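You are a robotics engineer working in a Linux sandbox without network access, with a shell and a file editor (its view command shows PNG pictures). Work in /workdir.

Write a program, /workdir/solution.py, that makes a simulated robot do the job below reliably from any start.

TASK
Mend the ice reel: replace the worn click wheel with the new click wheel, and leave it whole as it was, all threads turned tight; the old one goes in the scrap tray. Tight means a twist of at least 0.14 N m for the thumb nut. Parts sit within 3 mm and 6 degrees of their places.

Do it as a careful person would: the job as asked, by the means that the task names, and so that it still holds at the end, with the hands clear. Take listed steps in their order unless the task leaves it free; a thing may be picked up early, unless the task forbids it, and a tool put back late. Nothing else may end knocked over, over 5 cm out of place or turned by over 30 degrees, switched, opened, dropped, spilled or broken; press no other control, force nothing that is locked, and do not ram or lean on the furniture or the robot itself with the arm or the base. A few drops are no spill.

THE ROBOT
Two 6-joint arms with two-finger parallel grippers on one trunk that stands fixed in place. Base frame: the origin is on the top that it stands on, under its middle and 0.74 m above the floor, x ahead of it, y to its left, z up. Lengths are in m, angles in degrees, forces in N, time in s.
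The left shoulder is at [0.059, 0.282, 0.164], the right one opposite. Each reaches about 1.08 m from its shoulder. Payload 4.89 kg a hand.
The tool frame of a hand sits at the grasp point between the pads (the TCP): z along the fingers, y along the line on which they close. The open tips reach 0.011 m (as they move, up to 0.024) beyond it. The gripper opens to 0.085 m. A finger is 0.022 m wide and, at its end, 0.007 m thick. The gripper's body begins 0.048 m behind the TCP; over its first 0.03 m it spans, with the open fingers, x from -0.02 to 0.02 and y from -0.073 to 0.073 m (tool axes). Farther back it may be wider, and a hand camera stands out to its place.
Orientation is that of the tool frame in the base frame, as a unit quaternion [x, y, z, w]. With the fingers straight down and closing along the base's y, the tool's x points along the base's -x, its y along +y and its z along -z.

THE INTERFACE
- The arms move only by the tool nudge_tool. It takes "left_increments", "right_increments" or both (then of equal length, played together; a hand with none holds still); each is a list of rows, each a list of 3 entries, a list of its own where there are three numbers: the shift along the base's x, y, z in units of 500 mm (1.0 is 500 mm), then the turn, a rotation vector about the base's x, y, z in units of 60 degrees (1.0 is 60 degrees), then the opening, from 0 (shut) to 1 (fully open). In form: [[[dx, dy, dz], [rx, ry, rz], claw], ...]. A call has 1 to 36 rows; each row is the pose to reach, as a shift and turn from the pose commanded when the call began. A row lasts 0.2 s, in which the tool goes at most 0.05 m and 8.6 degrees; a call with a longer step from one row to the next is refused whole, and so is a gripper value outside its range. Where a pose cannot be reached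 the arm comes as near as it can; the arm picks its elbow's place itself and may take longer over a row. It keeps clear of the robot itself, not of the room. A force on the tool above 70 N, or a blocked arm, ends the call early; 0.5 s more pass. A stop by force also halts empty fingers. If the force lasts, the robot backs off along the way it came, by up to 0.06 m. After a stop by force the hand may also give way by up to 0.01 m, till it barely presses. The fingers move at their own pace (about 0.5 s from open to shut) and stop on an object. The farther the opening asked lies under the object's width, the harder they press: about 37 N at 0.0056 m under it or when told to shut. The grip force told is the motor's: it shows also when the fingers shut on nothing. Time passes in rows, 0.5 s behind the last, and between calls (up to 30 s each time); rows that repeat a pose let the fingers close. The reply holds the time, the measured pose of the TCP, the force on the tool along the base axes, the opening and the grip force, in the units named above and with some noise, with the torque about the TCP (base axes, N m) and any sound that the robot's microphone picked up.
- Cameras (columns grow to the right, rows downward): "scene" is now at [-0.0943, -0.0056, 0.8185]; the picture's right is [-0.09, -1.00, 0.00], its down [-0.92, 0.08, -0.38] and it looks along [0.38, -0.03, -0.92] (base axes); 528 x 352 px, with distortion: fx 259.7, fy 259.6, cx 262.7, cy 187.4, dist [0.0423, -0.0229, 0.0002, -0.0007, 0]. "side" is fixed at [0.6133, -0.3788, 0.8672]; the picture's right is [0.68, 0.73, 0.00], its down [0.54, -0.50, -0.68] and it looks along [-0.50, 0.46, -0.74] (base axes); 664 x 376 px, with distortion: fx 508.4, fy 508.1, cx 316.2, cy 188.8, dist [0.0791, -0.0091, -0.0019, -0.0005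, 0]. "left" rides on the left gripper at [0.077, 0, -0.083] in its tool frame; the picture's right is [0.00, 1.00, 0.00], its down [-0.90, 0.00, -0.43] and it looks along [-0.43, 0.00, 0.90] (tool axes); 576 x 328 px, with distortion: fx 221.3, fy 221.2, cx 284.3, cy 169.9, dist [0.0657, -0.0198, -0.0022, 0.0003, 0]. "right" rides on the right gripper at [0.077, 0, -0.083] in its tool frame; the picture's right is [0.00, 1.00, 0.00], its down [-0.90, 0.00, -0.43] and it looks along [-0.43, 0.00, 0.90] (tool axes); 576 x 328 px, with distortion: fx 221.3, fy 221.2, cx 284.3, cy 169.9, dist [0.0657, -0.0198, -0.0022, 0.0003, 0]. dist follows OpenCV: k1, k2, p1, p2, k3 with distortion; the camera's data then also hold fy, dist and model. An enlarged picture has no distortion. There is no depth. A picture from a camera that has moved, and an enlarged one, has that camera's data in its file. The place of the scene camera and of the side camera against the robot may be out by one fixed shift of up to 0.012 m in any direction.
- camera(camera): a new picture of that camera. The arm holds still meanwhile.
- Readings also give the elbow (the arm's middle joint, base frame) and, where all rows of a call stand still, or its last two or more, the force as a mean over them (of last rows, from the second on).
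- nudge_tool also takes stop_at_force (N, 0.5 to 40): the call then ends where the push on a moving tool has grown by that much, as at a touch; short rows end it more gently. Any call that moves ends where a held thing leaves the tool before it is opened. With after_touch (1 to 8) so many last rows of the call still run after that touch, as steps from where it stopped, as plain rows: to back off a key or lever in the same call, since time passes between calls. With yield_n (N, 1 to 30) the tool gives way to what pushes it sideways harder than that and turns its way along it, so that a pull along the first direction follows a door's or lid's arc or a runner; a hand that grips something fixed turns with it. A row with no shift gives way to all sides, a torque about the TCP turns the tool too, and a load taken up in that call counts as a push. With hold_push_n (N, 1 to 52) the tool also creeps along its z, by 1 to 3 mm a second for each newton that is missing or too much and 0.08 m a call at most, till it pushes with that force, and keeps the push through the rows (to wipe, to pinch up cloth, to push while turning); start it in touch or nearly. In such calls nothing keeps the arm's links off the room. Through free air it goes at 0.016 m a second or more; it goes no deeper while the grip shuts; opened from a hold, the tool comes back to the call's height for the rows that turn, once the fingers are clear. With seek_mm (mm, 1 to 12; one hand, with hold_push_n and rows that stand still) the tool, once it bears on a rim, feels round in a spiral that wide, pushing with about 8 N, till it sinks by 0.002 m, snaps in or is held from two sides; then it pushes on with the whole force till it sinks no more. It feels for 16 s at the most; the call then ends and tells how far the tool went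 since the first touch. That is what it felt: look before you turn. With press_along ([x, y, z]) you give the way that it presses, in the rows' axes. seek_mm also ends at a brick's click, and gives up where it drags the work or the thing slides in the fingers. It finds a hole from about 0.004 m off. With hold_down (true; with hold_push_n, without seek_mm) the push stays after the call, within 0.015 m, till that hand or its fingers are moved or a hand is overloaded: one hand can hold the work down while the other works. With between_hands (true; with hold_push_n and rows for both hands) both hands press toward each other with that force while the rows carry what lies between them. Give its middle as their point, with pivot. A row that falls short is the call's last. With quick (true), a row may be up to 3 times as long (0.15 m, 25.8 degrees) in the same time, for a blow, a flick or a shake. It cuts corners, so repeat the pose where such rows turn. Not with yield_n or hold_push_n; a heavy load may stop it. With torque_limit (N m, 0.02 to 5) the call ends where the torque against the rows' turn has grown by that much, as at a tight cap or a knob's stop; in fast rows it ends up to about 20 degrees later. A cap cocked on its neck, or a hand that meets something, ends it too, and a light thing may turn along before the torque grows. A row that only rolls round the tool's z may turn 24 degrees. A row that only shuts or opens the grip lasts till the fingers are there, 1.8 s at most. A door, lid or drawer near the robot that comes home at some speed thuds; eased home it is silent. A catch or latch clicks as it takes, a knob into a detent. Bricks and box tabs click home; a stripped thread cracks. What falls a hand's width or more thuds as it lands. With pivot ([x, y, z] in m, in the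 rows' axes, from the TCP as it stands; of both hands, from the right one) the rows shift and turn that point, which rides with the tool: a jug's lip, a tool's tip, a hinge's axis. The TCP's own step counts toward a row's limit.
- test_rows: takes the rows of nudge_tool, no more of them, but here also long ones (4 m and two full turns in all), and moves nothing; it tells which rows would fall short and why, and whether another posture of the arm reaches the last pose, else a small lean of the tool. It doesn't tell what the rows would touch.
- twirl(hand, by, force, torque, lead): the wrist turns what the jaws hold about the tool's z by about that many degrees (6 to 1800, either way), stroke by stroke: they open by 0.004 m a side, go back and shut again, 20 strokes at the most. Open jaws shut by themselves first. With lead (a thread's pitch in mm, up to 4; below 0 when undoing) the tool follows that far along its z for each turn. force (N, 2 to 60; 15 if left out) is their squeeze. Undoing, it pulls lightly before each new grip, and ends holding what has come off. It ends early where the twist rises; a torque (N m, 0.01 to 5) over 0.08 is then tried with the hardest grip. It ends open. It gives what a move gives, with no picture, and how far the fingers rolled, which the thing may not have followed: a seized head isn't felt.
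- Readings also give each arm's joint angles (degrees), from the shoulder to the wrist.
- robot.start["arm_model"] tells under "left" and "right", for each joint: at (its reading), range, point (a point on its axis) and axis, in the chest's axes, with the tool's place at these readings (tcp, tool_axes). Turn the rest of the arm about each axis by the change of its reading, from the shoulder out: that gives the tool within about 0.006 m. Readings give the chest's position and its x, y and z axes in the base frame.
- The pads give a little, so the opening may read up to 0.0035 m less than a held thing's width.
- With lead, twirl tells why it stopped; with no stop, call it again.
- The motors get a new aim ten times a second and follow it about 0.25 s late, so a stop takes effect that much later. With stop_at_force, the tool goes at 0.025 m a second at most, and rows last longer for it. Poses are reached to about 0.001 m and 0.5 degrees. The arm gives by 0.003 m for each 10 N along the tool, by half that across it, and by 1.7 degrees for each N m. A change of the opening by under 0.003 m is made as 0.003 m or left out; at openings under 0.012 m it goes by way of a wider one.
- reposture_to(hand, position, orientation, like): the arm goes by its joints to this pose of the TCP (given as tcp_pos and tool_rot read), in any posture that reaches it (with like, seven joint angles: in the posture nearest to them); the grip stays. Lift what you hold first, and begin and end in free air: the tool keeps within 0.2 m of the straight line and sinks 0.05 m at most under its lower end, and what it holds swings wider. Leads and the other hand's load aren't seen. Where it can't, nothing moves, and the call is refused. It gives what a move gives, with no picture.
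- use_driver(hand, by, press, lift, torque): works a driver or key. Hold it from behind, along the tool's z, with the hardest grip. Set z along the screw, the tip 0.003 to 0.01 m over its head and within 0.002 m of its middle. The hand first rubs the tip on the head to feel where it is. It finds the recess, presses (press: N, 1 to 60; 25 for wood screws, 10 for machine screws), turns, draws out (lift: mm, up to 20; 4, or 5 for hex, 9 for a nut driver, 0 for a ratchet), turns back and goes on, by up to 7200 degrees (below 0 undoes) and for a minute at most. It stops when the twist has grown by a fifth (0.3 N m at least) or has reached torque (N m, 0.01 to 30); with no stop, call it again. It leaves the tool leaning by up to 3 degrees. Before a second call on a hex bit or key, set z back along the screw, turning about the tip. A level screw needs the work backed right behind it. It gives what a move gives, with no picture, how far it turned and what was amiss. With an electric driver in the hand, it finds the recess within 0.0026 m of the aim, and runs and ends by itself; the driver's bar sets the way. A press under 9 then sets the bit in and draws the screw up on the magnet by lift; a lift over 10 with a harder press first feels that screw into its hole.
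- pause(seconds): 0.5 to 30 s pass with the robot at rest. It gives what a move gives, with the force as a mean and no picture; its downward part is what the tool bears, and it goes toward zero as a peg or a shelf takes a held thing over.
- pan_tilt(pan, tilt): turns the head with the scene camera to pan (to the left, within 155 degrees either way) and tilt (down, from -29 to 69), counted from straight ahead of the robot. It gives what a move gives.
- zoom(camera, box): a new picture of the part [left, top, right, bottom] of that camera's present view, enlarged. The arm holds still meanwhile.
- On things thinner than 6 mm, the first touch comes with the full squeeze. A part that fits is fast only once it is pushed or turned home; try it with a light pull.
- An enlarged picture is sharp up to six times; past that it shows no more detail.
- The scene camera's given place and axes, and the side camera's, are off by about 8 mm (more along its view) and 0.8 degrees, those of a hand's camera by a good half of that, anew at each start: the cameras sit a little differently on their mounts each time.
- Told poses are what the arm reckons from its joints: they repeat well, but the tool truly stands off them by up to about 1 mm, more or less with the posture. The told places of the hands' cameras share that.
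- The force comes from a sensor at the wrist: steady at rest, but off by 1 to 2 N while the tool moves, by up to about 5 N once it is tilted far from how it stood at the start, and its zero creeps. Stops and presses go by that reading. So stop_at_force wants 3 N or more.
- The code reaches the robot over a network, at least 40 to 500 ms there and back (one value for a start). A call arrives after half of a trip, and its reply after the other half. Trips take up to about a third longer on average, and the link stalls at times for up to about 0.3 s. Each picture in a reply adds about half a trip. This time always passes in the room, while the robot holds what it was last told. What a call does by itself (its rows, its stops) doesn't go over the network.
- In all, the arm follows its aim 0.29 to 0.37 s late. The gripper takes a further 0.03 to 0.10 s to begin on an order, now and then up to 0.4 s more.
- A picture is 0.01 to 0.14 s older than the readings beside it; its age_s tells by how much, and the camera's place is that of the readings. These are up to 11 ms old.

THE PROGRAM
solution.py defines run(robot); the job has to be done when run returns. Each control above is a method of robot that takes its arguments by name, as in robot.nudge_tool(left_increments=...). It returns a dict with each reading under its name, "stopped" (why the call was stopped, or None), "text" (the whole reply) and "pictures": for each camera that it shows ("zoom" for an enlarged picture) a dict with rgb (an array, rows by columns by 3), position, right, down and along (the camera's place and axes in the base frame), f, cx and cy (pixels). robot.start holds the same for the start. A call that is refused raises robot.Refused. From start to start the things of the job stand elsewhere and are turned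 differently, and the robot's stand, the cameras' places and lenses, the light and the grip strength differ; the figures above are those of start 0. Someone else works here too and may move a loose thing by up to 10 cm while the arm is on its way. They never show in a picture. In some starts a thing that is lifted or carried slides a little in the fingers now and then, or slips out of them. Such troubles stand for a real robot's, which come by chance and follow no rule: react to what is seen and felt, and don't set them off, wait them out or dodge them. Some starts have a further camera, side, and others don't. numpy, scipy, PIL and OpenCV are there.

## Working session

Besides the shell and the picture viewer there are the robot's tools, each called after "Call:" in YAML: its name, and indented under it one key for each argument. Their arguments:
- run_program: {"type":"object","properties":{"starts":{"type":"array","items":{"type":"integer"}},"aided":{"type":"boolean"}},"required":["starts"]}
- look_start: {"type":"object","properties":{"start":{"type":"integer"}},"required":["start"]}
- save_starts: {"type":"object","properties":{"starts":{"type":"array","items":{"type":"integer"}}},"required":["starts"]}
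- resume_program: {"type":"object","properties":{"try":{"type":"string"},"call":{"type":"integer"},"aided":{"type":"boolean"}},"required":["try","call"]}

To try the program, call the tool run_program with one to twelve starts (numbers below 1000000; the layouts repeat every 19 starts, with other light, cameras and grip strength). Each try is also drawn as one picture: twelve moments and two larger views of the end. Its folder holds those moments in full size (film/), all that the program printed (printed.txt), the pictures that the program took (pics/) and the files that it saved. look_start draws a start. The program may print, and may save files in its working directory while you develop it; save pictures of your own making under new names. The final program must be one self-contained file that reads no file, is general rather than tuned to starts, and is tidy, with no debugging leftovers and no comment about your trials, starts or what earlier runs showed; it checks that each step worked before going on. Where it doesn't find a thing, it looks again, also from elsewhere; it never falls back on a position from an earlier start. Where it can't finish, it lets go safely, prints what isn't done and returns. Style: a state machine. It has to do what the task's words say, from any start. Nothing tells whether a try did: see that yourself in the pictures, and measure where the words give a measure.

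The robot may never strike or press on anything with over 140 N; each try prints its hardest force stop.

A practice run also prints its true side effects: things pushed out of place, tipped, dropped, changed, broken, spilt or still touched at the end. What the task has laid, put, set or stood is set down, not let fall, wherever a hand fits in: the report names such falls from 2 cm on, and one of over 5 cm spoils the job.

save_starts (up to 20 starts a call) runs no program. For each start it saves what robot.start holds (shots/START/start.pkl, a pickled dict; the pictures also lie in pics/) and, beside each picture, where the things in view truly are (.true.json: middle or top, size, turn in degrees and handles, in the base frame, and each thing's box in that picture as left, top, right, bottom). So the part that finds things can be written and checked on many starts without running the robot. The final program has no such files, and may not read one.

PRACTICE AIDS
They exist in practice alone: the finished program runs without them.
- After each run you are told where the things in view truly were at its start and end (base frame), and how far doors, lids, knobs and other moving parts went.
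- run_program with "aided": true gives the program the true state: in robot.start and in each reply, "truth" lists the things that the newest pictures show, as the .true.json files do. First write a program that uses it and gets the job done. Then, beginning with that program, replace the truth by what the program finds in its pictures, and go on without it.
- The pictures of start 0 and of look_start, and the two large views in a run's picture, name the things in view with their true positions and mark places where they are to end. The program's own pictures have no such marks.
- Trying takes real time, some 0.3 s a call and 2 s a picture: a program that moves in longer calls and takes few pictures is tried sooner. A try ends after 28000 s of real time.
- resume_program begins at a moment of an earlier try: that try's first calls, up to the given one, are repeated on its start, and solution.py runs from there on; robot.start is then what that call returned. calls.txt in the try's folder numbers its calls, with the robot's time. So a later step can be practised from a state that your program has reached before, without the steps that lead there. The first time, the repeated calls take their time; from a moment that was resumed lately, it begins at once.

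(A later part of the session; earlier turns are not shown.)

```bash
cd /workdir && cp -r src dev/src_v4 && wc -l src/*.py && cat build.sh && cat src/a_model.py
```

```text
  209 src/a_model.py
  439 src/b_vision.py
  304 src/c_arm.py
  189 src/d_job.py
  729 src/e_job.py
 1870 total
#!/bin/sh
cd /workdir
cat src/a_model.py src/b_vision.py src/c_arm.py src/d_job.py src/e_job.py > solution.py
[ "$1" = dev ] && cat dev/hook.py >> solution.py
[ -n "$2" ] && cat "$2" >> solution.py
python3 -m py_compile solution.py && wc -l solution.py
"""Mend the ice reel.

The thumb nut, the drag collar and the spool come off the spindle and are set aside, the worn
click wheel goes into the scrap tray, and the stack is rebuilt on the new click wheel. One arm
works at a time and the other is swung out of its way. All places come from the hand cameras.

Lengths are in m and angles in degrees. A hand's pose is (x, y, z, yaw, lean): at yaw 0 and lean 0
the fingers point down and close along y, and lean tips the hand about that closing line.
"""
import enum
import itertools
from dataclasses import dataclass

import cv2
import numpy as np
from scipy.optimize import least_squares
from scipy.spatial.transform import Rotation

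# ------------------------------------------------------------------------------------------------
# The things of the job
# ------------------------------------------------------------------------------------------------

SPINDLE_TOP = 0.094
THREAD_START = 0.0923                       # height of the nut's foot where it takes the thread
THREAD_PITCH_MM = 1.0
TIGHT = 0.14                                # N m
TOOTH_PITCH = 20.0
TOOTH = ((-3.5, 0.0163), (3.5, 0.0163), (6.4, 0.019), (13.6, 0.019), (16.5, 0.0163))  # gap, tooth
GAP_AT_PAWL = -3.0                          # from the rod's heading to a gap between the teeth
KNOB_ORBIT = 0.022
PROPPED = 14.0                              # the slope of a spool that lies upside down on its knob
TRAY_HALF, TRAY_WALL, TRAY_FLOOR, TRAY_RIM = np.array([0.060, 0.0475]), 0.0055, 0.004, 0.024
LEAFLET_HALF_WIDTH, LEAFLET_HALF_DEPTH = 0.21, 0.0965
LEAFLET_RIDGE, LEAFLET_HEIGHT = 0.053, 0.265


class Place(enum.Enum):
    SPINDLE = enum.auto()
    TABLE = enum.auto()
    HAND = enum.auto()
    TRAY = enum.auto()
    UNKNOWN = enum.auto()


@dataclass(eq=False)
class Part:
    """A round part with a bore, and what is known of its whereabouts."""
    name: str
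    tone: str
    radius: float
    height: float
    seat: float                             # height of its foot on the spindle
    rims: tuple                             # its circular edges: (radius, depth under the top)
    toothed: bool = False
    place: Place = Place.UNKNOWN
    foot: np.ndarray = None                 # middle of its underside, as last known
    spin: float = 0.0                       # its heading; the spool's is that of its crank knob
    home_spin: float = 0.0                  # ... before the job began
    tilt: int = 0                           # toward that heading: 90 on its edge, 180 upside down
    slipped: bool = False                   # in the fingers, and has not been taken up flat since

    @property
    def axis(self):
        upright, aslant, _ = heading(self.tilt)
        return upright * UP + aslant * heading(self.spin)

    def resting_height(self, tilt):
        """How high its middle lies over the table at such a tilt."""
        return abs(heading(tilt)[:2]) @ [self.height / 2, self.radius]


def make_parts():
    bore = ((0.0043, 0),)
    return (
        Part("thumb nut", "black", 0.0137, 0.016, 0.085,
             ((0.0136, 0.0013), (0.0112, 0), (0.0051, 0), (0.0043, 0.001))),
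        Part("drag collar", "blue", 0.014, 0.011, 0.074,
             ((0.014, 0.0008), (0.0133, 0), (0.0051, 0), (0.0043, 0.0008))),
        Part("spool", "red", 0.029, 0.022, 0.052, ((0.029, 0), (0.0052, 0))),
        Part("worn click wheel", "yellow", 0.019, 0.010, 0.042, bore, True),
        Part("new click wheel", "white", 0.019, 0.010, 0.042, bore, True),
    )


KNOB = Part("crank knob", "black", 0.0043, 0.012, 0.022, ((0.0043, 0.0005), (0.0043, 0.012)))


class Trouble(Exception):
    """A step did not work, and may be tried again."""


# ------------------------------------------------------------------------------------------------
# Geometry
# ------------------------------------------------------------------------------------------------

UP = np.array([0.0, 0.0, 1.0])
FINGERS_DOWN = Rotation.from_quat([0, 1, 0, 0])


def wrap(angle, period=360.0):
    return (angle + period / 2) % period - period / 2


def consensus(angles, tolerance):
    """The mean of the largest group of angles that agree."""
    offsets = wrap(angles - angles[:, None])
    agree = abs(offsets) < tolerance
    best = np.argmax(agree.sum(axis=1))
    return angles[best] + offsets[best][agree[best]].mean()


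def heading(angle):
    """Level unit vector(s) at that angle from the x axis."""
    a = np.radians(angle)
    return np.stack([np.cos(a), np.sin(a), np.zeros_like(a)], axis=-1)


def bearing(vector):
    return np.degrees(np.arctan2(vector[1], vector[0]))


def attitude(pose):
    return Rotation.from_euler("yz", [pose[4], pose[3]], degrees=True) * FINGERS_DOWN


def at_height(pose, z):
    return np.array([pose[0], pose[1], z, *pose[3:]])


def shifted(pose, shift):
    return pose + [*shift, 0, 0]


def grid(*axes):
    return np.stack(np.meshgrid(*axes, indexing="ij"), axis=-1).reshape(-1, len(axes))


def spread(half, count):
    return np.linspace(-half, half, count)


def ring(radius, z, count):
    return radius * heading(np.arange(count) * 360.0 / count) + z * UP


def drum(foot, radius, height):
    """Points round the lower and the upper edge of an upright cylinder."""
    return foot + np.vstack([ring(radius, z, 20) for z in (0.0, height)])


def outline(half, z, count):
    """Points round a level rectangle."""
    t = spread(1.0, count)
    sides = np.vstack([grid(t, [-1, 1]), grid([-1, 1], t[1:-1])])
    return np.column_stack([sides * half, np.full(len(sides), z)])


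def placed(points, poses):
    """Points of a thing at each of its poses (x, y, yaw): an array [pose, point, xyz]."""
    poses = np.atleast_2d(poses)
    ahead, left = heading(poses[:, 2])[:, None], heading(poses[:, 2] + 90)[:, None]
    origin = (poses * [1, 1, 0])[:, None]
    return origin + points[:, :1] * ahead + points[:, 1:2] * left + points[:, 2:] * UP


def local(points, pose):
    """Points in the frame of a thing that stands at (x, y, yaw)."""
    axes = np.array([heading(pose[2]), heading(pose[2] + 90), UP])
    return (points - [pose[0], pose[1], 0]) @ axes.T


def box_distance(points, low, high):
    out = np.maximum(np.subtract(low, points), np.subtract(points, high))
    return np.linalg.norm(np.maximum(out, 0), axis=-1) + np.minimum(out.max(axis=-1), 0)


def post_distance(points, centre, radius, top):
    """Distance from an upright cylinder that stands on the table."""
    side = np.linalg.norm(points[:, :2] - centre[:2], axis=-1) - radius
    out = np.column_stack([side, points[:, 2] - top])
    return np.linalg.norm(np.maximum(out, 0), axis=-1) + np.minimum(out.max(axis=-1), 0)


def tip_reach(opening):
    """How far the finger tips stand beyond the TCP."""
    return float(np.interp(opening, [0.014, 0.028, 0.038, 0.058, 0.070, 0.085],
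                           [0.0241, 0.0236, 0.0228, 0.0193, 0.0161, 0.011]))


def finger_blocks(opening):
    """Points on the pad, link and knuckle of each finger, in the tool frame."""
    tip, pad = tip_reach(opening), opening / 2
    knuckle = max(pad + 0.031, 0.062)
    for side in (-1, 1):
        yield grid(spread(0.011, 5), side * np.array([pad, pad + 0.0075]),
                   tip - np.linspace(0, 0.038, 4))
        yield grid(spread(0.014, 3), [side * (pad + 0.008), side * (pad + 0.022)],
                   tip - np.linspace(0.024, 0.056, 4))
        yield grid(spread(0.02, 3), side * np.linspace(0.02, knuckle, 4), [-0.048, -0.063, -0.078])


def hand_spheres(opening):
    """The gripper with its camera as spheres (x, y, z, radius) in the tool frame."""
    fingers = np.vstack(list(finger_blocks(opening)))
    body = [(0, 0, -0.060, 0.024), (0, 0, -0.10, 0.046), (0, 0, -0.14, 0.046),
            (0.052, 0, -0.108, 0.018), (0.083, 0, -0.093, 0.029),
            (-0.045, 0, -0.078, 0.024), (-0.045, 0, -0.105, 0.024)]
    return np.vstack([np.column_stack([fingers, np.zeros(len(fingers))]), body])
```

```bash
cd /workdir && cat src/d_job.py
```

```text
# ------------------------------------------------------------------------------------------------
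# Planning
# ------------------------------------------------------------------------------------------------

HIGH = 0.40                 # height of the TCP over everything on the table
TRAVEL = 0.15               # ... and over all but the leaflet
HOVER = 0.06                # from where a part is sighted, over its grip
PARKED_AZIMUTH = 160.0      # outward, of the arm that does not work
PARKED_REACH = 0.45
TIP_GAP = 0.0015            # between the finger tips and what a part stands on
FULL_LEANS = (-35.0, 40.0)  # with which the hand still keeps off the table
NUT_TIP_GAP = 0.0035        # ... so that they pass over the crank knob while the nut turns


def opening_for(part):
    return 2 * part.radius + 0.011


def usual_hold(part):
    """A part's foot in the tool frame, when it was taken as planned."""
    gap = NUT_TIP_GAP if part.name == "thumb nut" else TIP_GAP
    return (tip_reach(2 * part.radius) + gap) * UP


def holding_at(arm, held, foot, yaw, lean=0.0):
    """The pose that puts the foot of a part, held so, at that place."""
    return arm.posed(foot - attitude([0, 0, 0, yaw, lean]).apply(held), yaw, lean)


def tipping(arm, part, spot, yaw, lean, tilt):
    """The pose with the finger tips at the middle of a part that rests there at such a tilt."""
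    beyond = 0.3 * part.radius
    middle = spot + max(part.resting_height(tilt), 0.0105 + 0.7 * beyond) * UP
    return holding_at(arm, (tip_reach(2 * part.radius) - beyond) * UP, middle, yaw, lean)


def best_first(ranking):
    return sorted(ranking, key=lambda entry: -entry[0])


class Planner:
    """Finds poses and ways that keep clear of the room. A ranking is (merit, pose), best first."""

    def __init__(self, arms, room):
        self.arms, self.room = arms, room

    def clearance(self, arm, pose, opening, part=None, held=None):
        """The least gap that the arm leaves at a pose; below 0 it can't be there.

        The part is the one to be taken, or with held the one that is carried.
        """
        links = arm.links(pose)
        if links is None:
            return -1.0
        near, forearm, wrist = links
        hand = hand_spheres(opening)
        if held is not None:
            load = drum(held, part.radius, -part.height)
            hand = np.vstack([hand, np.column_stack([load, np.zeros(len(load))])])
        hand[:, :3] = pose[:3] + attitude(pose).apply(hand[:, :3])
        moving = np.vstack([hand, wrist, forearm])
        margin = np.where(moving[:, 3] > 0, moving[:, 3] + 0.006, 0)
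        other = next(a for a in self.arms if a is not arm)
        parked = other.swung(-other.handed * PARKED_AZIMUTH, PARKED_REACH, HIGH)
        return min((self.room.distance(moving[:, :3], part) - margin).min(),
                   sphere_gap(np.vstack([hand, wrist]), near) - 0.008,
                   sphere_gap(moving, other.links(parked)[0]) - 0.008)

    def rank(self, arm, poses, opening, part, held=None):
        """The ranking of those poses that can be reached from above, fingers open or shut."""
        ranking = []
        for pose in poses:
            gap = self.clearance(arm, pose, opening, part, held)
            if gap > 0 and opening:
                gap = min(gap, self.clearance(arm, pose, 2 * part.radius, part, held))
            if gap > 0 and self.clearance(arm, at_height(pose, max(TRAVEL, pose[2] + HOVER)),
                                          opening, part) > 0:
                twist = abs(pose[3] - arm.azimuth(pose))
                ranking.append((min(gap, 0.018) - 0.0009 * abs(pose[4]) - 1e-5 * twist, pose))
        return best_first(ranking)

    def grips(self, arm, part, foot, leans=(0,), first_yaw=0.0):
        """The ranking of poses in which the fingers stand round a part whose foot is there."""
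        if part.tilt:
            poses = [tipping(arm, part, foot, yaw, lean, part.tilt)
                     for yaw, lean in grid([part.spin, part.spin + 180], leans)]
            return self.rank(arm, poses, opening_for(part), part)
        poses = []
        for yaw, lean in grid(first_yaw + np.arange(0, 360, 15), leans):
            along = attitude([0, 0, 0, yaw, lean]).apply(UP)
            reach = tip_reach(2 * part.radius)
            gap = usual_hold(part)[2] - reach + 0.011 * abs(np.sin(np.radians(lean)))
            tips = foot + gap * UP + 0.004 * (UP + along)
            poses.append(arm.posed(tips - reach * along, yaw, lean))
        ranking = self.rank(arm, poses, opening_for(part), part)
        return [(merit, pose) for merit, pose in ranking[:30]
                if self.way_out(arm, pose, part, foot) is not None]

    def level_ways(self, arm, pose, opening, part, foot, longest):
        """Yields ever longer level shifts that a part and the hand on it can make together."""
        rim = foot + ring(part.radius, 0.003, 36)
        tightest = min(self.room.distance(rim, part, under_blank=True).min(), 0.002) - 0.0005
        ways = heading(self.room.rod[2] + np.arange(0, 360, 30))
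        for length in np.arange(0.005, longest, 0.005):
            ways = [way for way in ways
                    if self.room.distance(rim + length * way, part, True).min() > tightest
                    and self.clearance(arm, shifted(pose, length * way), opening, part) > 0]
            yield from (length * way for way in ways)

    def way_out(self, arm, pose, part, foot):
        """The least level shift that brings a part gripped so from under the blank, or None."""
        rim = foot + ring(part.radius, 0.0, 36)
        if foot[2] > TRAY_RIM or self.room.blank_distance(rim).min() > 0.003:
            return np.zeros(3)
        shifts = self.level_ways(arm, pose, 2 * part.radius, part, foot, 0.18)
        return next((s for s in shifts if self.room.blank_distance(rim + s).min() > 0.005), None)

    def drag(self, arm, part):
        """A pose of the shut fingers on a cornered part, and a shift into the open; or None."""
        def room_at(foot):
            return self.room.distance(foot + ring(part.radius + 0.02, 0.003, 24), part).min()

        spots = part.foot + ring(0.75 * part.radius, part.height + tip_reach(0.0), 8)
        spots = np.vstack([spots.mean(axis=0), spots])
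        for spot in spots:
            poses = [arm.posed(spot, yaw) for yaw in range(0, 360, 30)]
            for _, pose in self.rank(arm, poses, 0.0, part)[:2]:
                shift = max(self.level_ways(arm, pose, 0.0, part, part.foot, 0.06),
                            key=lambda shift: room_at(part.foot + shift), default=None)
                if shift is not None and room_at(part.foot + shift) > room_at(part.foot) + 0.005:
                    return pose, shift
        return None

    def tray_poses(self, arm, part, held):
        """The ranking of poses that put a part down on the tray's floor."""
        tray = self.room.tray
        spots = placed(grid(spread(0.032, 17), spread(0.02, 11), [TRAY_FLOOR]), tray)[0]
        spots = peaks(spots, self.room.distance(spots, part), part.radius, 0.003, 28)
        ranking = []
        for lean in LEANS:
            raised = part.radius * abs(np.sin(np.radians(lean))) * UP
            for yaw in tray[2] + np.arange(0, 360, 15):
                poses = [holding_at(arm, held, spot + raised, yaw, lean) for spot in spots]
                ranking += self.rank(arm, poses, opening_for(part), part, held)[:1]
            if len(ranking) >= 8:
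                break
        return best_first(ranking)

    def can_tip(self, arm, part, spot, yaw):
        """Whether the hand has room to lean all the way round a part on that spot."""
        poses = [tipping(arm, part, spot, yaw, lean, 0) for lean in np.linspace(*FULL_LEANS, 6)]
        return all(self.clearance(arm, pose, opening_for(part), part) > 0.005 for pose in poses)

    def free_poses(self, arm, part, held, lean, to_tip=False):
        """The ranking of poses that put a part down on a free spot of the table near the reel."""
        spots = area((0.2, 0.5), (-0.3, 0.3), 0.015)
        free = np.min([self.room.distance(spots + z * UP, part) for z in (0.005, 0.03)], axis=0)
        for other in self.arms:
            free = np.minimum(free, np.linalg.norm((spots - other.shoulder)[:, :2], axis=1) - 0.28)
        merit = (np.minimum(free - part.radius, 0.055)
                 - 0.08 * np.linalg.norm((spots - self.room.rod)[:, :2], axis=1))
        merit[[self.room.in_tray(spot) for spot in spots]] = -1.0
        ranking = []
        for spot in peaks(spots, merit, -0.03, 0.04, 40):
            yaws = range(0, 360, 30)
            if to_tip:
                yaws = [yaw for yaw in range(0, 360, 10) if self.can_tip(arm, part, spot, yaw)]
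            poses = [holding_at(arm, held, spot, yaw, lean) for yaw in yaws]
            bonus = 0.5 * merit[(spots == spot).all(axis=1)][0]
            ranking += [(m + bonus, pose)
                        for m, pose in self.rank(arm, poses, opening_for(part), part, held)[:3]]
            if len(ranking) >= 18:
                break
        return best_first(ranking)

    def route(self, arm, pose, then=()):
        """Waypoints up, across and down to a pose, from which the arm can go on; or None."""
        for z, detour in itertools.product((TRAVEL, 0.22, 0.33, HIGH), (False, True)):
            across = [at_height(end, max(end[2], z)) for end in (arm.pose, pose)]
            if detour:
                across.insert(1, arm.posed(np.array([0.3, 0.0, z]), (arm.pose[3] + pose[3]) / 2))
            path = [a + (b - a) * t for a, b in zip(across, across[1:])
                    for t in np.linspace(0, 1, 16)]
            if (all(self.clearance(arm, p, arm.width) > 0 for p in path[1:])
                    and arm.can_follow([*across, pose, *then])):
                return [*across, pose]
        return None
```

```bash
cd /workdir && cat src/e_job.py
```

```text
# ------------------------------------------------------------------------------------------------
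# The job
# ------------------------------------------------------------------------------------------------

LOOKOUTS = ((0.30, -0.12, 0), (0.28, -0.12, 180), (0.34, -0.33, 0), (0.28, 0.14, 180),
            (0.30, 0.14, 0), (0.33, -0.33, 180), (0.24, -0.15, 90), (0.26, 0.05, -90))  # x, y, yaw
ROUND_THE_SPOOL = ((-135, 0.06, 0.21), (-135, 0, 0.135), (-45, 0, 0.135), (45, 0, 0.135),
                   (135, 0, 0.135), (135, -0.06, 0.21), (45, 0, 0.25))     # turn, aside, height
LEANS = (0, 10, -10, 18, -18, 26, -26)
MOST_TILT = 3.5             # of a part that goes on the spindle
MOST_SPIN = 2.5             # of the spool, against how it was found
BETTER_MATCH = 0.04         # by which a picture tells that a part has slid in the fingers
SEAT_SLACK = 0.0045         # of a part's height on the spindle, as a picture tells it
NUT_SEAT_SLACK = 0.0025
AIM_TWIST = 0.21            # N m
TWIST_DOUBT = 0.03          # N m
TRIES = 20                  # for each step


class State(enum.Enum):
    NEXT_STEP = enum.auto()
    SURVEY = enum.auto()
    CALIBRATE = enum.auto()
    LOCATE = enum.auto()
    UNSCREW = enum.auto()
    GRASP = enum.auto()
    DRAG = enum.auto()
    LIFT = enum.auto()
    SET_ASIDE = enum.auto()
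    TURN_OVER = enum.auto()
    SCRAP = enum.auto()
    FIT = enum.auto()
    TURN_SPOOL = enum.auto()
    START_THREAD = enum.auto()
    TIGHTEN = enum.auto()
    INSPECT = enum.auto()
    RECOVER = enum.auto()
    GIVE_UP = enum.auto()
    DONE = enum.auto()


class Job:
    """The state machine. Each state is the method of its name, which gives the next state."""

    def __init__(self, robot):
        self.robot = robot
        readings = dict(robot.start)
        self.arms = [Arm(robot, readings, side) for side in ("right", "left")]
        self.arm = None                     # the one at work
        self.parts = self.nut, self.collar, self.spool, self.worn, self.new = make_parts()
        self.room = Room(self.parts)
        self.planner = Planner(self.arms, self.room)
        self.steps = [(self.nut, Place.TABLE), (self.collar, Place.TABLE),
                      (self.spool, Place.TABLE), (self.worn, Place.TRAY),
                      (self.new, Place.SPINDLE), (self.spool, Place.SPINDLE),
                      (self.collar, Place.SPINDLE), (self.nut, Place.SPINDLE)]
        self.part, self.goal = self.steps[0]
        self.held = None                    # the held part's foot, in the tool frame
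        self.grip_yaw = 0.0                 # the hand's yaw when it took that part
        self.twist = np.inf                 # what the nut was last tightened with
        self.tries = 0

    def run(self):
        state = State.NEXT_STEP
        while state is not State.DONE:
            try:
                state = getattr(self, state.name.lower())()
            except (Trouble, self.robot.Refused) as trouble:
                print(f"{state.name.lower()}: {trouble}")
                self.tries += 1
                if state is State.GIVE_UP:
                    return
                state = State.RECOVER if self.tries < TRIES + 4 else State.GIVE_UP

    # Getting about

    def travel(self, pose):
        waypoints = self.planner.route(self.arm, pose)
        if waypoints is None:
            raise Trouble("there is no clear way")
        self.arm.move(*waypoints)

    def approach(self, ranking, above, leans=()):
        """Goes so far above the best ranked pose that the arm really reaches, and gives it.

        The arm also has to reach that pose with each of the leans.
        """
        for _, pose in ranking[:30]:
            then = [pose, *(np.append(pose[:4], lean) for lean in leans)]
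            waypoints = self.planner.route(self.arm, at_height(pose, pose[2] + above), then)
            if waypoints is not None:
                self.arm.move(*waypoints)
                return pose
        raise Trouble("the place is out of reach")

    def employ(self, arm):
        """Makes this the arm at work, and swings the other one out of the way."""
        if arm is not self.arm:
            self.arm = None
            for other in self.arms:
                if other is not arm:
                    other.swing(-PARKED_AZIMUTH, PARKED_REACH, HIGH)
            arm.swing(30.0, PARKED_REACH, HIGH)
            self.arm = arm

    def on_axis(self, z):
        return np.array([*self.arm.axis[:2], z])

    def grips(self, arm):
        """The ranking of grips on the part at hand, where it is now."""
        part = self.part
        if part.place is Place.SPINDLE:
            return self.planner.grips(arm, part, np.array([*arm.axis[:2], part.foot[2]]))
        return self.planner.grips(arm, part, part.foot, LEANS)

    def seat_yaws(self, first_yaw=0.0):
        """The yaws at which the hand has room with the part at hand on its seat."""
        seat = self.on_axis(self.part.seat)
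        ranking = self.planner.grips(self.arm, self.part, seat, first_yaw=first_yaw)
        return np.array([pose[3] for _, pose in ranking])

    def best_arm(self):
        """The arm best placed for this step, or None. The one at work is favoured at first."""
        part, merits = self.part, {}
        for arm in self.arms:
            rankings = [self.grips(arm)]
            if rankings[0]:
                if part.tilt:
                    rankings.append(self.planner.free_poses(arm, part, usual_hold(part), 0, True))
                elif self.goal is Place.TRAY:
                    rankings.append(self.planner.tray_poses(arm, part, usual_hold(part)))
                favour = (arm is self.arm) * (0.012 if self.tries < 8 else -0.03)
                merits[arm] = favour + min(r[0][0] if r else -0.1 for r in rankings)
        return max(merits, key=merits.get, default=None)

    # Finding

    def look_round(self):
        """The whole view, without the held part and the pictures on the leaflet."""
        view = self.arm.look()
        if self.room.leaflet is not None:
            view.hide(placed(leaflet_face([-1.03, 1.03], [-0.02, 1.02]), self.room.leaflet)[0])
        if self.held is not None:
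            load = drum(self.held, self.part.radius + 0.002, -self.part.height)
            view.hide(self.arm.from_tool(load))
        return view

    def lookouts(self, near=None):
        """Goes to one high place after the other, beginning over the place given."""
        places = [(x, y, z, yaw) for z in (HIGH, 0.24) for x, y, yaw in LOOKOUTS]
        if near is not None:
            yaws = self.arm.azimuth(near) + np.array([0, 120, -120])
            places[:0] = [(*near[:2], 0.26, yaw) for yaw in yaws]
        for *point, yaw in places:
            waypoints = self.planner.route(self.arm, self.arm.posed(np.array(point), yaw))
            if waypoints is not None:
                self.arm.move(*waypoints)
                yield

    def close_up(self, part, foot, within):
        return self.arm.look(foot + part.height * UP, part.radius + within + 0.006)

    def sight(self, part, near, within, on_edge=False):
        """Looks closely for a loose part so far round a place, and notes where and how it lies."""
        near = at_height(near, TRAY_FLOOR if self.room.in_tray(near) else 0.0)
        view = self.close_up(part, near, within)
        places = area(near[0] + spread(within, 2), near[1] + spread(within, 2), 0.0015)
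        fit = fit_lying(view, part, near, places)
        if fit is None and on_edge and not self.room.in_tray(near):
            fit = best_fit(fits_on_edge(view, part, places, 1))
        if fit is None or fit.match < GOOD_MATCH:
            return False
        part.foot, part.place = fit.foot, Place.TRAY if self.room.in_tray(fit.foot) else Place.TABLE
        part.tilt = round(fit.tilt)
        if part.tilt:
            part.spin, part.slipped = bearing(fit.axis), True
        elif part is self.spool:
            self.note_knob(view, fit.foot)
        return True

    def note_knob(self, view, foot):
        knob = knob_heading(view, foot)
        if knob is not None:
            self.spool.spin = knob

    def scan(self, part, view, on_edge=False):
        """Looks for a loose part in a whole view."""
        spots = area(TABLE_X, TABLE_Y, 0.003)
        spots = spots[self.room.distance(spots + 0.02 * UP, part, under_blank=True) > 0]
        feet = ([fit.foot for fit in fits_on_edge(view, part, spots, 3)] if on_edge
                else spot_discs(view, part, 0.0, spots, 5))
        return any(self.sight(part, foot, 0.006, on_edge) for foot in feet)

    def on_spindle(self, part):
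        """Looks, from straight above, whether a part is on the spindle, and notes how high."""
        low, high = part.seat - 0.002, SPINDLE_TOP + 0.002
        middle = self.on_axis((low + high) / 2)
        view = self.close_up(part, middle, (high - low) / 3 + 0.004)
        fit = fit_part(view, part, middle, slides((high - low) / 2 * UP) + level(0.0004))
        if fit.match < GOOD_MATCH or not has_tone(view, part, fit.foot):
            return False
        seated = fit.foot[2] - part.seat < (NUT_SEAT_SLACK if part is self.nut else SEAT_SLACK)
        part.foot, part.place = self.on_axis(part.seat if seated else fit.foot[2]), Place.SPINDLE
        part.tilt = 0
        if part is self.spool:
            self.note_knob(view, fit.foot)
        return True

    def holding(self):
        return self.held is not None and self.arm.width > 2 * self.part.radius - 0.006

    def check_hold(self):
        """Measures how the part sits in the fingers. Gives that fit, or None if it is not level."""
        arm, part = self.arm, self.part
        if not self.holding():
            raise Trouble(f"the {part.name} is not in the fingers")
        foot = arm.from_tool(self.held)
        view = self.close_up(part, foot, 0.01)
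        x, y, z = arm.rotation.as_matrix().T
        kept = fit_part(view, part, foot, slides(0.001 * x, 0.0005 * y, 0.001 * z) + turns(2 * y))
        slid = fit_part(view, part, foot, slides(0.01 * x, 0.0005 * y, 0.013 * z) + turns(20 * y))
        fit = slid if slid.match > kept.match + BETTER_MATCH else kept
        if fit.match < GOOD_MATCH or fit.tilt > MOST_TILT:
            part.slipped = True
            return None
        if fit is slid:
            self.held = arm.to_tool(fit.foot)
        return fit

    # Handling

    def take(self, foot):
        """Shuts the fingers on the part at hand, whose foot is there."""
        arm, part = self.arm, self.part
        held = arm.to_tool(foot) * [1, 0, 1]
        if abs(arm.set_opening(0.0) - 2 * part.radius) > 0.004:
            raise Trouble(f"the fingers did not shut on the {part.name}")
        self.held, self.grip_yaw, part.place = held, arm.pose[3], Place.HAND

    def release(self):
        """Opens the fingers round the held part."""
        arm, part = self.arm, self.part
        part.foot, part.place, self.held = arm.from_tool(self.held), Place.UNKNOWN, None
        part.spin += arm.pose[3] - self.grip_yaw
        arm.set_opening(opening_for(part))

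    def let_go(self):
        """Releases the held part, and rises to where it can be seen."""
        self.release()
        self.arm.rise(self.arm.pose[2] + HOVER)

    def put_down(self, pose, floor):
        """Lowers the held part until it stands, lets go, and looks whether it lies there."""
        arm, part = self.arm, self.part
        if not arm.land(pose[2], 0.015, 0.025) or not self.holding():
            raise Trouble(f"the {part.name} was not felt to stand")
        early = arm.tcp[2] - pose[2]
        if early > 0.03 or (early > 0.007 and self.check_hold()
                            and arm.from_tool(self.held)[2] > floor + 0.007):
            self.room.bumps.append(arm.tcp)
            raise Trouble(f"something is in the way of the {part.name}")
        self.let_go()
        if not self.sight(part, part.foot, 0.02, part.slipped):
            raise Trouble(f"the {part.name} is not where it was put")
        self.room.bumps.clear()

    def over_spindle(self, yaw):
        """Brings the held part just over the spindle, and measures how it is held."""
        self.travel(holding_at(self.arm, self.held, self.on_axis(SPINDLE_TOP + 0.018), yaw))
        return self.check_hold()

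    def enter(self, yaw):
        """Lowers the held part's bore onto the end of the spindle; tells whether it slid on."""
        arm = self.arm
        pose = holding_at(arm, self.held, self.on_axis(SPINDLE_TOP), yaw)
        arm.move(at_height(pose, pose[2] + 0.005), speed=0.05)
        arm.settle()
        return not arm.feel(pose[2] - 0.01, 0.005, force=6.0 if self.part is self.nut else 10.0)

    def round_nut(self, turn=0.0):
        """The pose in which the fingers stand round the nut on the spindle."""
        foot = self.on_axis(self.nut.foot[2])
        return holding_at(self.arm, usual_hold(self.nut), foot, self.arm.azimuth(foot) + turn)

    def reach_for_nut(self):
        """Looks how high the nut is on the spindle, and lowers the open fingers round it."""
        arm, nut = self.arm, self.nut
        arm.set_opening(opening_for(nut))
        self.travel(at_height(self.round_nut(), TRAVEL + 0.01))
        if not self.on_spindle(nut):
            nut.place = Place.UNKNOWN
            raise Trouble("the thumb nut does not show on the spindle")
        if arm.feel(self.round_nut()[2], 0.025):
            raise Trouble("the fingers met something on their way to the thumb nut")

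    def twirl_nut(self, by, **limits):
        """Turns the nut by strokes, and keeps track of its height."""
        nut, way = self.nut, np.sign(by)
        self.arm.move(self.round_nut())
        reply = self.arm.twirl(by=by, lead=float(way * THREAD_PITCH_MM), force=25, **limits)
        descent = way * abs(reply["fingers rolled"]) / 360 * THREAD_PITCH_MM / 1000
        nut.foot[2] = np.clip(nut.foot[2] - descent, nut.seat, THREAD_START)
        return reply["stopped"]

    def is_done(self, part, goal):
        if part.place is not goal or part.tilt:
            return False
        if part.slipped and goal is not Place.TABLE and self.tries < 6:
            return False
        if goal is Place.SPINDLE and part is self.nut:
            return self.twist >= TIGHT + TWIST_DOUBT
        return goal is not Place.SPINDLE or part.foot[2] == part.seat

    # States

    def next_step(self):
        """Ticks off what is done, and chooses how to go on."""
        while self.steps and self.is_done(*self.steps[0]):
            self.steps.pop(0)
            self.tries = 0
        self.tries += 1
        if self.tries > TRIES:
            return State.GIVE_UP
        if self.arm is None:
            self.employ(self.arms[0])
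        if self.room.rod is not None and any(arm.axis is None for arm in self.arms):
            return State.CALIBRATE
        if self.room.rod is None or self.room.tray is None or self.new.foot is None:
            return State.SURVEY
< truncated lines 332-397 >
...   raise Trouble("the crank knob was not seen")
        spool.spin = spool.home_spin = consensus(knobs, 3.0)
        arm.mount, arm.axis = mount, axis
        self.room.rod[:2] = axis[:2]
        for part in (self.nut, self.collar, spool, self.worn):
            part.foot[:2] = axis[:2]
        return State.NEXT_STEP

    def locate(self):
        """Looks for a part whose place is not known: on the spindle, then all over the table."""
        arm, part = self.arm, self.part
        arm.set_opening(FULL_OPENING)
        self.travel(arm.posed(self.on_axis(TRAVEL + 0.01), arm.azimuth(arm.axis) + 40 * self.tries))
        if self.on_spindle(part):
            return State.NEXT_STEP
        for on_edge in (False, True):
            for _ in self.lookouts(part.foot):
                if self.scan(part, self.look_round(), on_edge):
                    return State.NEXT_STEP
        self.tries += TRIES // 3
        raise Trouble(f"the {part.name} was not found")

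    def unscrew(self):
        """Twirls the thumb nut off its thread."""
        self.reach_for_nut()
        self.twist = 0.0
        for _ in range(8):
            self.twirl_nut(-600)
            if self.arm.opening == 0:
                self.held, self.nut.place = usual_hold(self.nut), Place.HAND
                self.nut.slipped = False
                return State.LIFT
        raise Trouble("the thumb nut does not come off")

    def grasp(self):
        """Sights the part from just above, and takes it by its rim."""
        arm, part = self.best_arm(), self.part
        if arm is None:
            return State.DRAG
        self.employ(arm)
        ranking = self.grips(arm)
        if part in (self.spool, self.collar) and self.goal is Place.SPINDLE:
            yaws = self.seat_yaws() + part.spin - part.home_spin
            ranking.sort(key=lambda entry: not any(abs(wrap(yaws - entry[1][3])) < 8))
        arm.set_opening(opening_for(part))
        pose = self.approach(ranking, HOVER)

        mounted = part.place is Place.SPINDLE
        before, stance = self.on_axis(part.foot[2]) if mounted else part.foot, part.axis
        seen = self.on_spindle(part) if mounted else self.sight(part, before, 0.025, part.slipped)
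        if not seen:
            part.place = Place.UNKNOWN
            return State.NEXT_STEP
        if np.linalg.norm(part.foot - before) > 0.006 or abs(part.axis @ stance) < 0.975:
            return State.NEXT_STEP
        pose[:3] += part.foot - before

        arm.move(at_height(pose, pose[2] + part.height + KNOB.height), speed=0.1)
        part.place = Place.UNKNOWN
        if arm.feel(pose[2], 0.02) and arm.tcp[2] > pose[2] + 0.002:
            raise Trouble(f"the fingers met something on their way to the {part.name}")
        self.take(part.foot)
        part.slipped = bool(part.tilt)
        return State.LIFT

    def drag(self):
        """Where there is no room for a grip, presses on the part and draws it into the open."""
        part = self.part
        for arm in sorted(self.arms, key=lambda arm: arm is not self.arm):
            plan = None if part.place is Place.SPINDLE else self.planner.drag(arm, part)
            if plan is not None:
                break
        else:
            part.place = Place.UNKNOWN
            self.tries += TRIES // 4
            raise Trouble(f"the fingers can't get at the {part.name}")
        pose, shift = plan
        self.employ(arm)
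        arm.set_opening(0.0)
        self.approach([(0.0, pose)], 0.03)
        part.place = Place.UNKNOWN
        if arm.feel(pose[2] - 0.005, 0.01) and arm.tcp[2] < pose[2] + 0.004:
            arm.play(arm.steps([shifted(arm.pose, shift)], 0.004, 8.0), hold_push_n=6)
            part.foot = part.foot + shift
        arm.take_stock()
        arm.rise(TRAVEL)
        return State.NEXT_STEP

    def lift(self):
        """Draws the held part off the spindle or lifts it from the table."""
        arm, part = self.arm, self.part
        if np.linalg.norm((part.foot - arm.axis)[:2]) < 0.005:
            if arm.feel(SPINDLE_TOP + 0.004 + self.held[2], 0.02, force=30.0):
                raise Trouble(f"the {part.name} does not come off the spindle")
        else:
            shift = self.planner.way_out(arm, arm.pose, part, part.foot)
            if shift is not None and shift.any():
                arm.rise(arm.pose[2] + 0.002)
                arm.move(shifted(arm.pose, shift), speed=0.03)
            low = arm.pose[2]
            if arm.feel(low + 0.04, 0.025, force=8.0) and self.holding():
                arm.feel(low - 0.005, 0.01)
                self.let_go()
                raise Trouble(f"the {part.name} is caught under something")
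        if not self.holding():
            raise Trouble(f"the {part.name} did not come along")
        if part.tilt:
            return State.TURN_OVER
        if self.goal is Place.TRAY:
            return State.SCRAP
        if self.goal is Place.TABLE or abs(arm.pose[4]) > 5:
            return State.SET_ASIDE
        return State.START_THREAD if part is self.nut else State.FIT

    def set_aside(self):
        """Stands the held part on a free spot of the table."""
        lean = min(LEANS, key=lambda lean: abs(lean - self.arm.pose[4]))
        ranking = self.planner.free_poses(self.arm, self.part, self.held, lean)
        self.put_down(self.approach(ranking, 0.04), 0.0)
        return State.NEXT_STEP

    def turn_over(self):
        """Sets the held part on a free spot, and tips it by quarter turns until it lies flat."""
        arm, part = self.arm, self.part
        ranking = self.planner.free_poses(arm, part, self.held, arm.pose[4], to_tip=True)
        pose = self.approach(ranking, 0.04, FULL_LEANS)
        if not arm.land(pose[2], 0.015, 0.025) or not self.holding():
            raise Trouble(f"the {part.name} was not felt to stand")
        spot, yaw = at_height(arm.from_tool(self.held), 0.0), pose[3]
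        tilt = part.tilt if abs(wrap(self.grip_yaw - part.spin)) < 90 else -part.tilt
        part.tilt, part.slipped = 0, True
        while tilt:
            goal = 90 * np.sign(tilt) * (abs(tilt) > 135)
            first = FULL_LEANS[int(tilt > 0)]
            last = np.clip(first + goal - tilt, *FULL_LEANS)
            self.release()
            arm.move(*[tipping(arm, part, spot, yaw, lean, tilt)
                       for lean in np.linspace(arm.pose[4], first, 5)], speed=0.05)
            self.take(spot)
            arm.move(*[tipping(arm, part, spot + 0.016 * UP, yaw, lean, tilt + lean - first)
                       for lean in np.linspace(first, last, 5)], speed=0.05)
            arm.feel(tipping(arm, part, spot, yaw, last, goal)[2], 0.008)
            self.held, tilt = arm.to_tool(spot), goal
        self.let_go()
        arm.move(arm.posed(at_height(spot, TRAVEL), yaw), speed=0.1)
        self.sight(part, spot, 0.03, on_edge=True)
        return State.NEXT_STEP

    def scrap(self):
        """Lays the worn wheel in the tray, after a look at where the tray stands now."""
        room = self.room
        for _ in range(4):
            pose = self.approach(self.planner.tray_poses(self.arm, self.part, self.held), 0.13)
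            tray = find_tray(self.look_round())
            if tray is None:
                room.tray = None
                raise Trouble("the tray is not where it was")
            change, room.tray = tray - room.tray, tray
            if np.linalg.norm(change[:2]) < 0.005 and abs(wrap(change[2], 180)) < 6:
                self.arm.move(at_height(pose, pose[2] + 0.045))
                self.put_down(pose, TRAY_FLOOR)
                return State.NEXT_STEP
        raise Trouble("the tray was not seen twice in one place")

    def fit(self):
        """Slides the held part down the spindle to its seat, turned as it was."""
        arm, part, room = self.arm, self.part, self.room
        wanted = room.rod[2] if part.toothed else self.grip_yaw + part.home_spin - part.spin
        yaws = self.seat_yaws(wanted)
        if not len(yaws):
            raise Trouble("the hand has no room at the spindle")
        period = 180 if part.toothed else 360
        yaw = min(yaws, key=lambda yaw: round(abs(wrap(yaw - wanted, period))))
        fit = self.over_spindle(yaw)
        if fit is None:
            return State.SET_ASIDE
        if part.toothed:
            yaw += wrap(room.rod[2] + GAP_AT_PAWL - fit.spin, TOOTH_PITCH)

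        if not self.enter(yaw):
            arm.wriggle(8, 4)
        seat = part.seat + self.held[2]
        for _ in range(3):
            arm.land(seat, 0.005, 0.015)
            if arm.tcp[2] < seat + 0.004:
                break
            arm.wriggle(10, 2)
        else:
            raise Trouble(f"the {part.name} sticks on the spindle")
        self.let_go()
        arm.rise(TRAVEL)
        if not self.on_spindle(part):
            raise Trouble(f"the {part.name} does not show on the spindle")
        return State.TURN_SPOOL if part is self.collar else State.NEXT_STEP

    def turn_spool(self):
        """Looks at the crank knob, and turns the spool until that stands as it was found."""
        arm, spool, planner = self.arm, self.spool, self.planner
        foot, opening = self.on_axis(spool.seat), opening_for(spool)
        for _ in range(6):
            view = self.close_up(spool, foot, 0.012)
            rim = fit_part(view, spool, foot, slides(0.003 * UP) + level(0.001))
            self.note_knob(view, rim.foot)
            miss = wrap(spool.home_spin - spool.spin)
            if abs(miss) < MOST_SPIN:
                return State.NEXT_STEP
            turn = np.array([0, 0, 0, np.clip(miss, -50, 50), 0])
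            ranking = [(merit, pose) for merit, pose in planner.grips(arm, spool, foot)
                       if all(planner.clearance(arm, pose + share * turn, opening, spool) > 0
                              for share in (0.3, 0.7, 1.0))]
            arm.set_opening(opening)
            pose = self.approach(ranking, HOVER)
            if arm.feel(pose[2], 0.025):
                raise Trouble("the fingers met something on their way to the spool")
            arm.set_opening(0.0)
            arm.play(arm.steps([pose + turn], 0.01, 3.0), torque_limit=0.2)
            spool.spin += arm.pose[3] - pose[3]
            arm.set_opening(opening)
            arm.rise(TRAVEL)
        raise Trouble("the crank knob does not come to stand as it was found")

    def start_thread(self):
        """Sets the nut on the spindle, gives it half a turn, and tries it with a light pull."""
        arm, nut = self.arm, self.nut
        yaw = arm.azimuth(arm.axis) + 90
        for attempt in range(3):
            if self.over_spindle(yaw) is None:
                return State.SET_ASIDE
            self.enter(yaw)
            if attempt:
                arm.wriggle(6, 3)
            foot = arm.from_tool(self.held)
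            arm.play([holding_at(arm, self.held, foot, yaw - turn) for turn in range(8, 181, 8)],
                     hold_push_n=5, torque_limit=0.12)
            arm.take_stock()
            if arm.feel(arm.pose[2] + 0.005, 0.004):
                break
        else:
            if self.tries < 3:
                raise Trouble("the thumb nut does not take its thread")
            print("The thumb nut does not take its thread, and is tried the other way up.")
            nut.tilt = 180
            return State.TURN_OVER
        self.let_go()
        nut.foot, nut.place = self.on_axis(THREAD_START), Place.SPINDLE
        return State.TIGHTEN

    def tighten(self):
        """Runs the nut down, then turns it on in small steps while measuring the twist."""
        arm, nut = self.arm, self.nut
        self.reach_for_nut()
        if not any(self.twirl_nut(720, torque=0.18) for _ in range(5)):
            return State.UNSCREW
        arm.move(self.round_nut(40))
        arm.settle()
        arm.play([arm.pose] * 6)
        slack = arm.read("torque")[2]
        arm.set_opening(0.0)
        twist = most = 0.0
        for _ in range(45):
            turn = 0.4 + 0.6 * (1 - max(twist, 0) / AIM_TWIST)
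            arm.play([arm.pose - [0, 0, 0, turn, 0]] * 5)
            twist = arm.read("torque")[2] - slack
            most = max(most, twist)
            if most >= AIM_TWIST:
                break
        arm.set_opening(opening_for(nut))
        arm.rise(TRAVEL + 0.01)
        if not self.on_spindle(nut):
            raise Trouble("the thumb nut does not show on the spindle")
        if nut.foot[2] != nut.seat and most >= TIGHT:
            print("The thumb nut binds before its seat, and comes off again.")
            return State.UNSCREW
        self.twist = most
        return State.NEXT_STEP

    def inspect(self):
        """Looks whether the worn wheel still lies in the tray, and takes the hand away."""
        room, worn = self.room, self.worn
        self.arm.set_opening(FULL_OPENING)
        for _ in self.lookouts(room.tray):
            view = self.look_round()
            tray = find_tray(view)
            if tray is not None:
                room.tray = tray
                if self.sight(worn, worn.foot, 0.02) or self.scan(worn, view):
                    break
        else:
            worn.place = Place.UNKNOWN
        if worn.place is not Place.TRAY:
            self.steps.append((worn, Place.TRAY))
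            return State.NEXT_STEP
        self.arm.swing(10.0, PARKED_REACH, HIGH)
        print(f"The reel is mended, and its thumb nut is tight with {self.twist:.2f} N m.")
        return State.DONE

    def recover(self):
        """After trouble: gets clear, and sets aside what the hand still holds."""
        arm = self.arm
        if arm is None:
            return State.NEXT_STEP
        arm.take_stock()
        if self.holding():
            arm.feel(max(arm.pose[2], TRAVEL), 0.02, force=25.0)
            if self.holding() and arm.from_tool(self.held)[2] > SPINDLE_TOP:
                return State.SET_ASIDE
        if self.held is not None:
            self.part.slipped |= not self.holding()
            self.let_go()
        elif arm.opening == 0:
            arm.set_opening(max(arm.width + 0.011, opening_for(self.part)))
        arm.rise(TRAVEL, speed=0.05)
        return State.NEXT_STEP

    def give_up(self):
        """Tells what is not done, sets down what the hand holds, and takes the hand away."""
        wording = {Place.TABLE: "set the {} aside", Place.TRAY: "put the {} in the scrap tray",
                   Place.SPINDLE: "fit the {} to the reel"}
        undone = [wording[goal].format(part.name) for part, goal in self.steps]
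        if self.twist < TIGHT + TWIST_DOUBT:
            undone.append("tighten the thumb nut")
        print(f"Not done: {'; '.join(undone) or 'the last look at the work'}.")
        if self.arm is not None:
            self.arm.take_stock()
            if self.holding():
                self.arm.feel(0.015, 0.025)
                self.let_go()
            self.arm.rise(0.25)
        return State.DONE


def run(robot):
    Job(robot).run()
```

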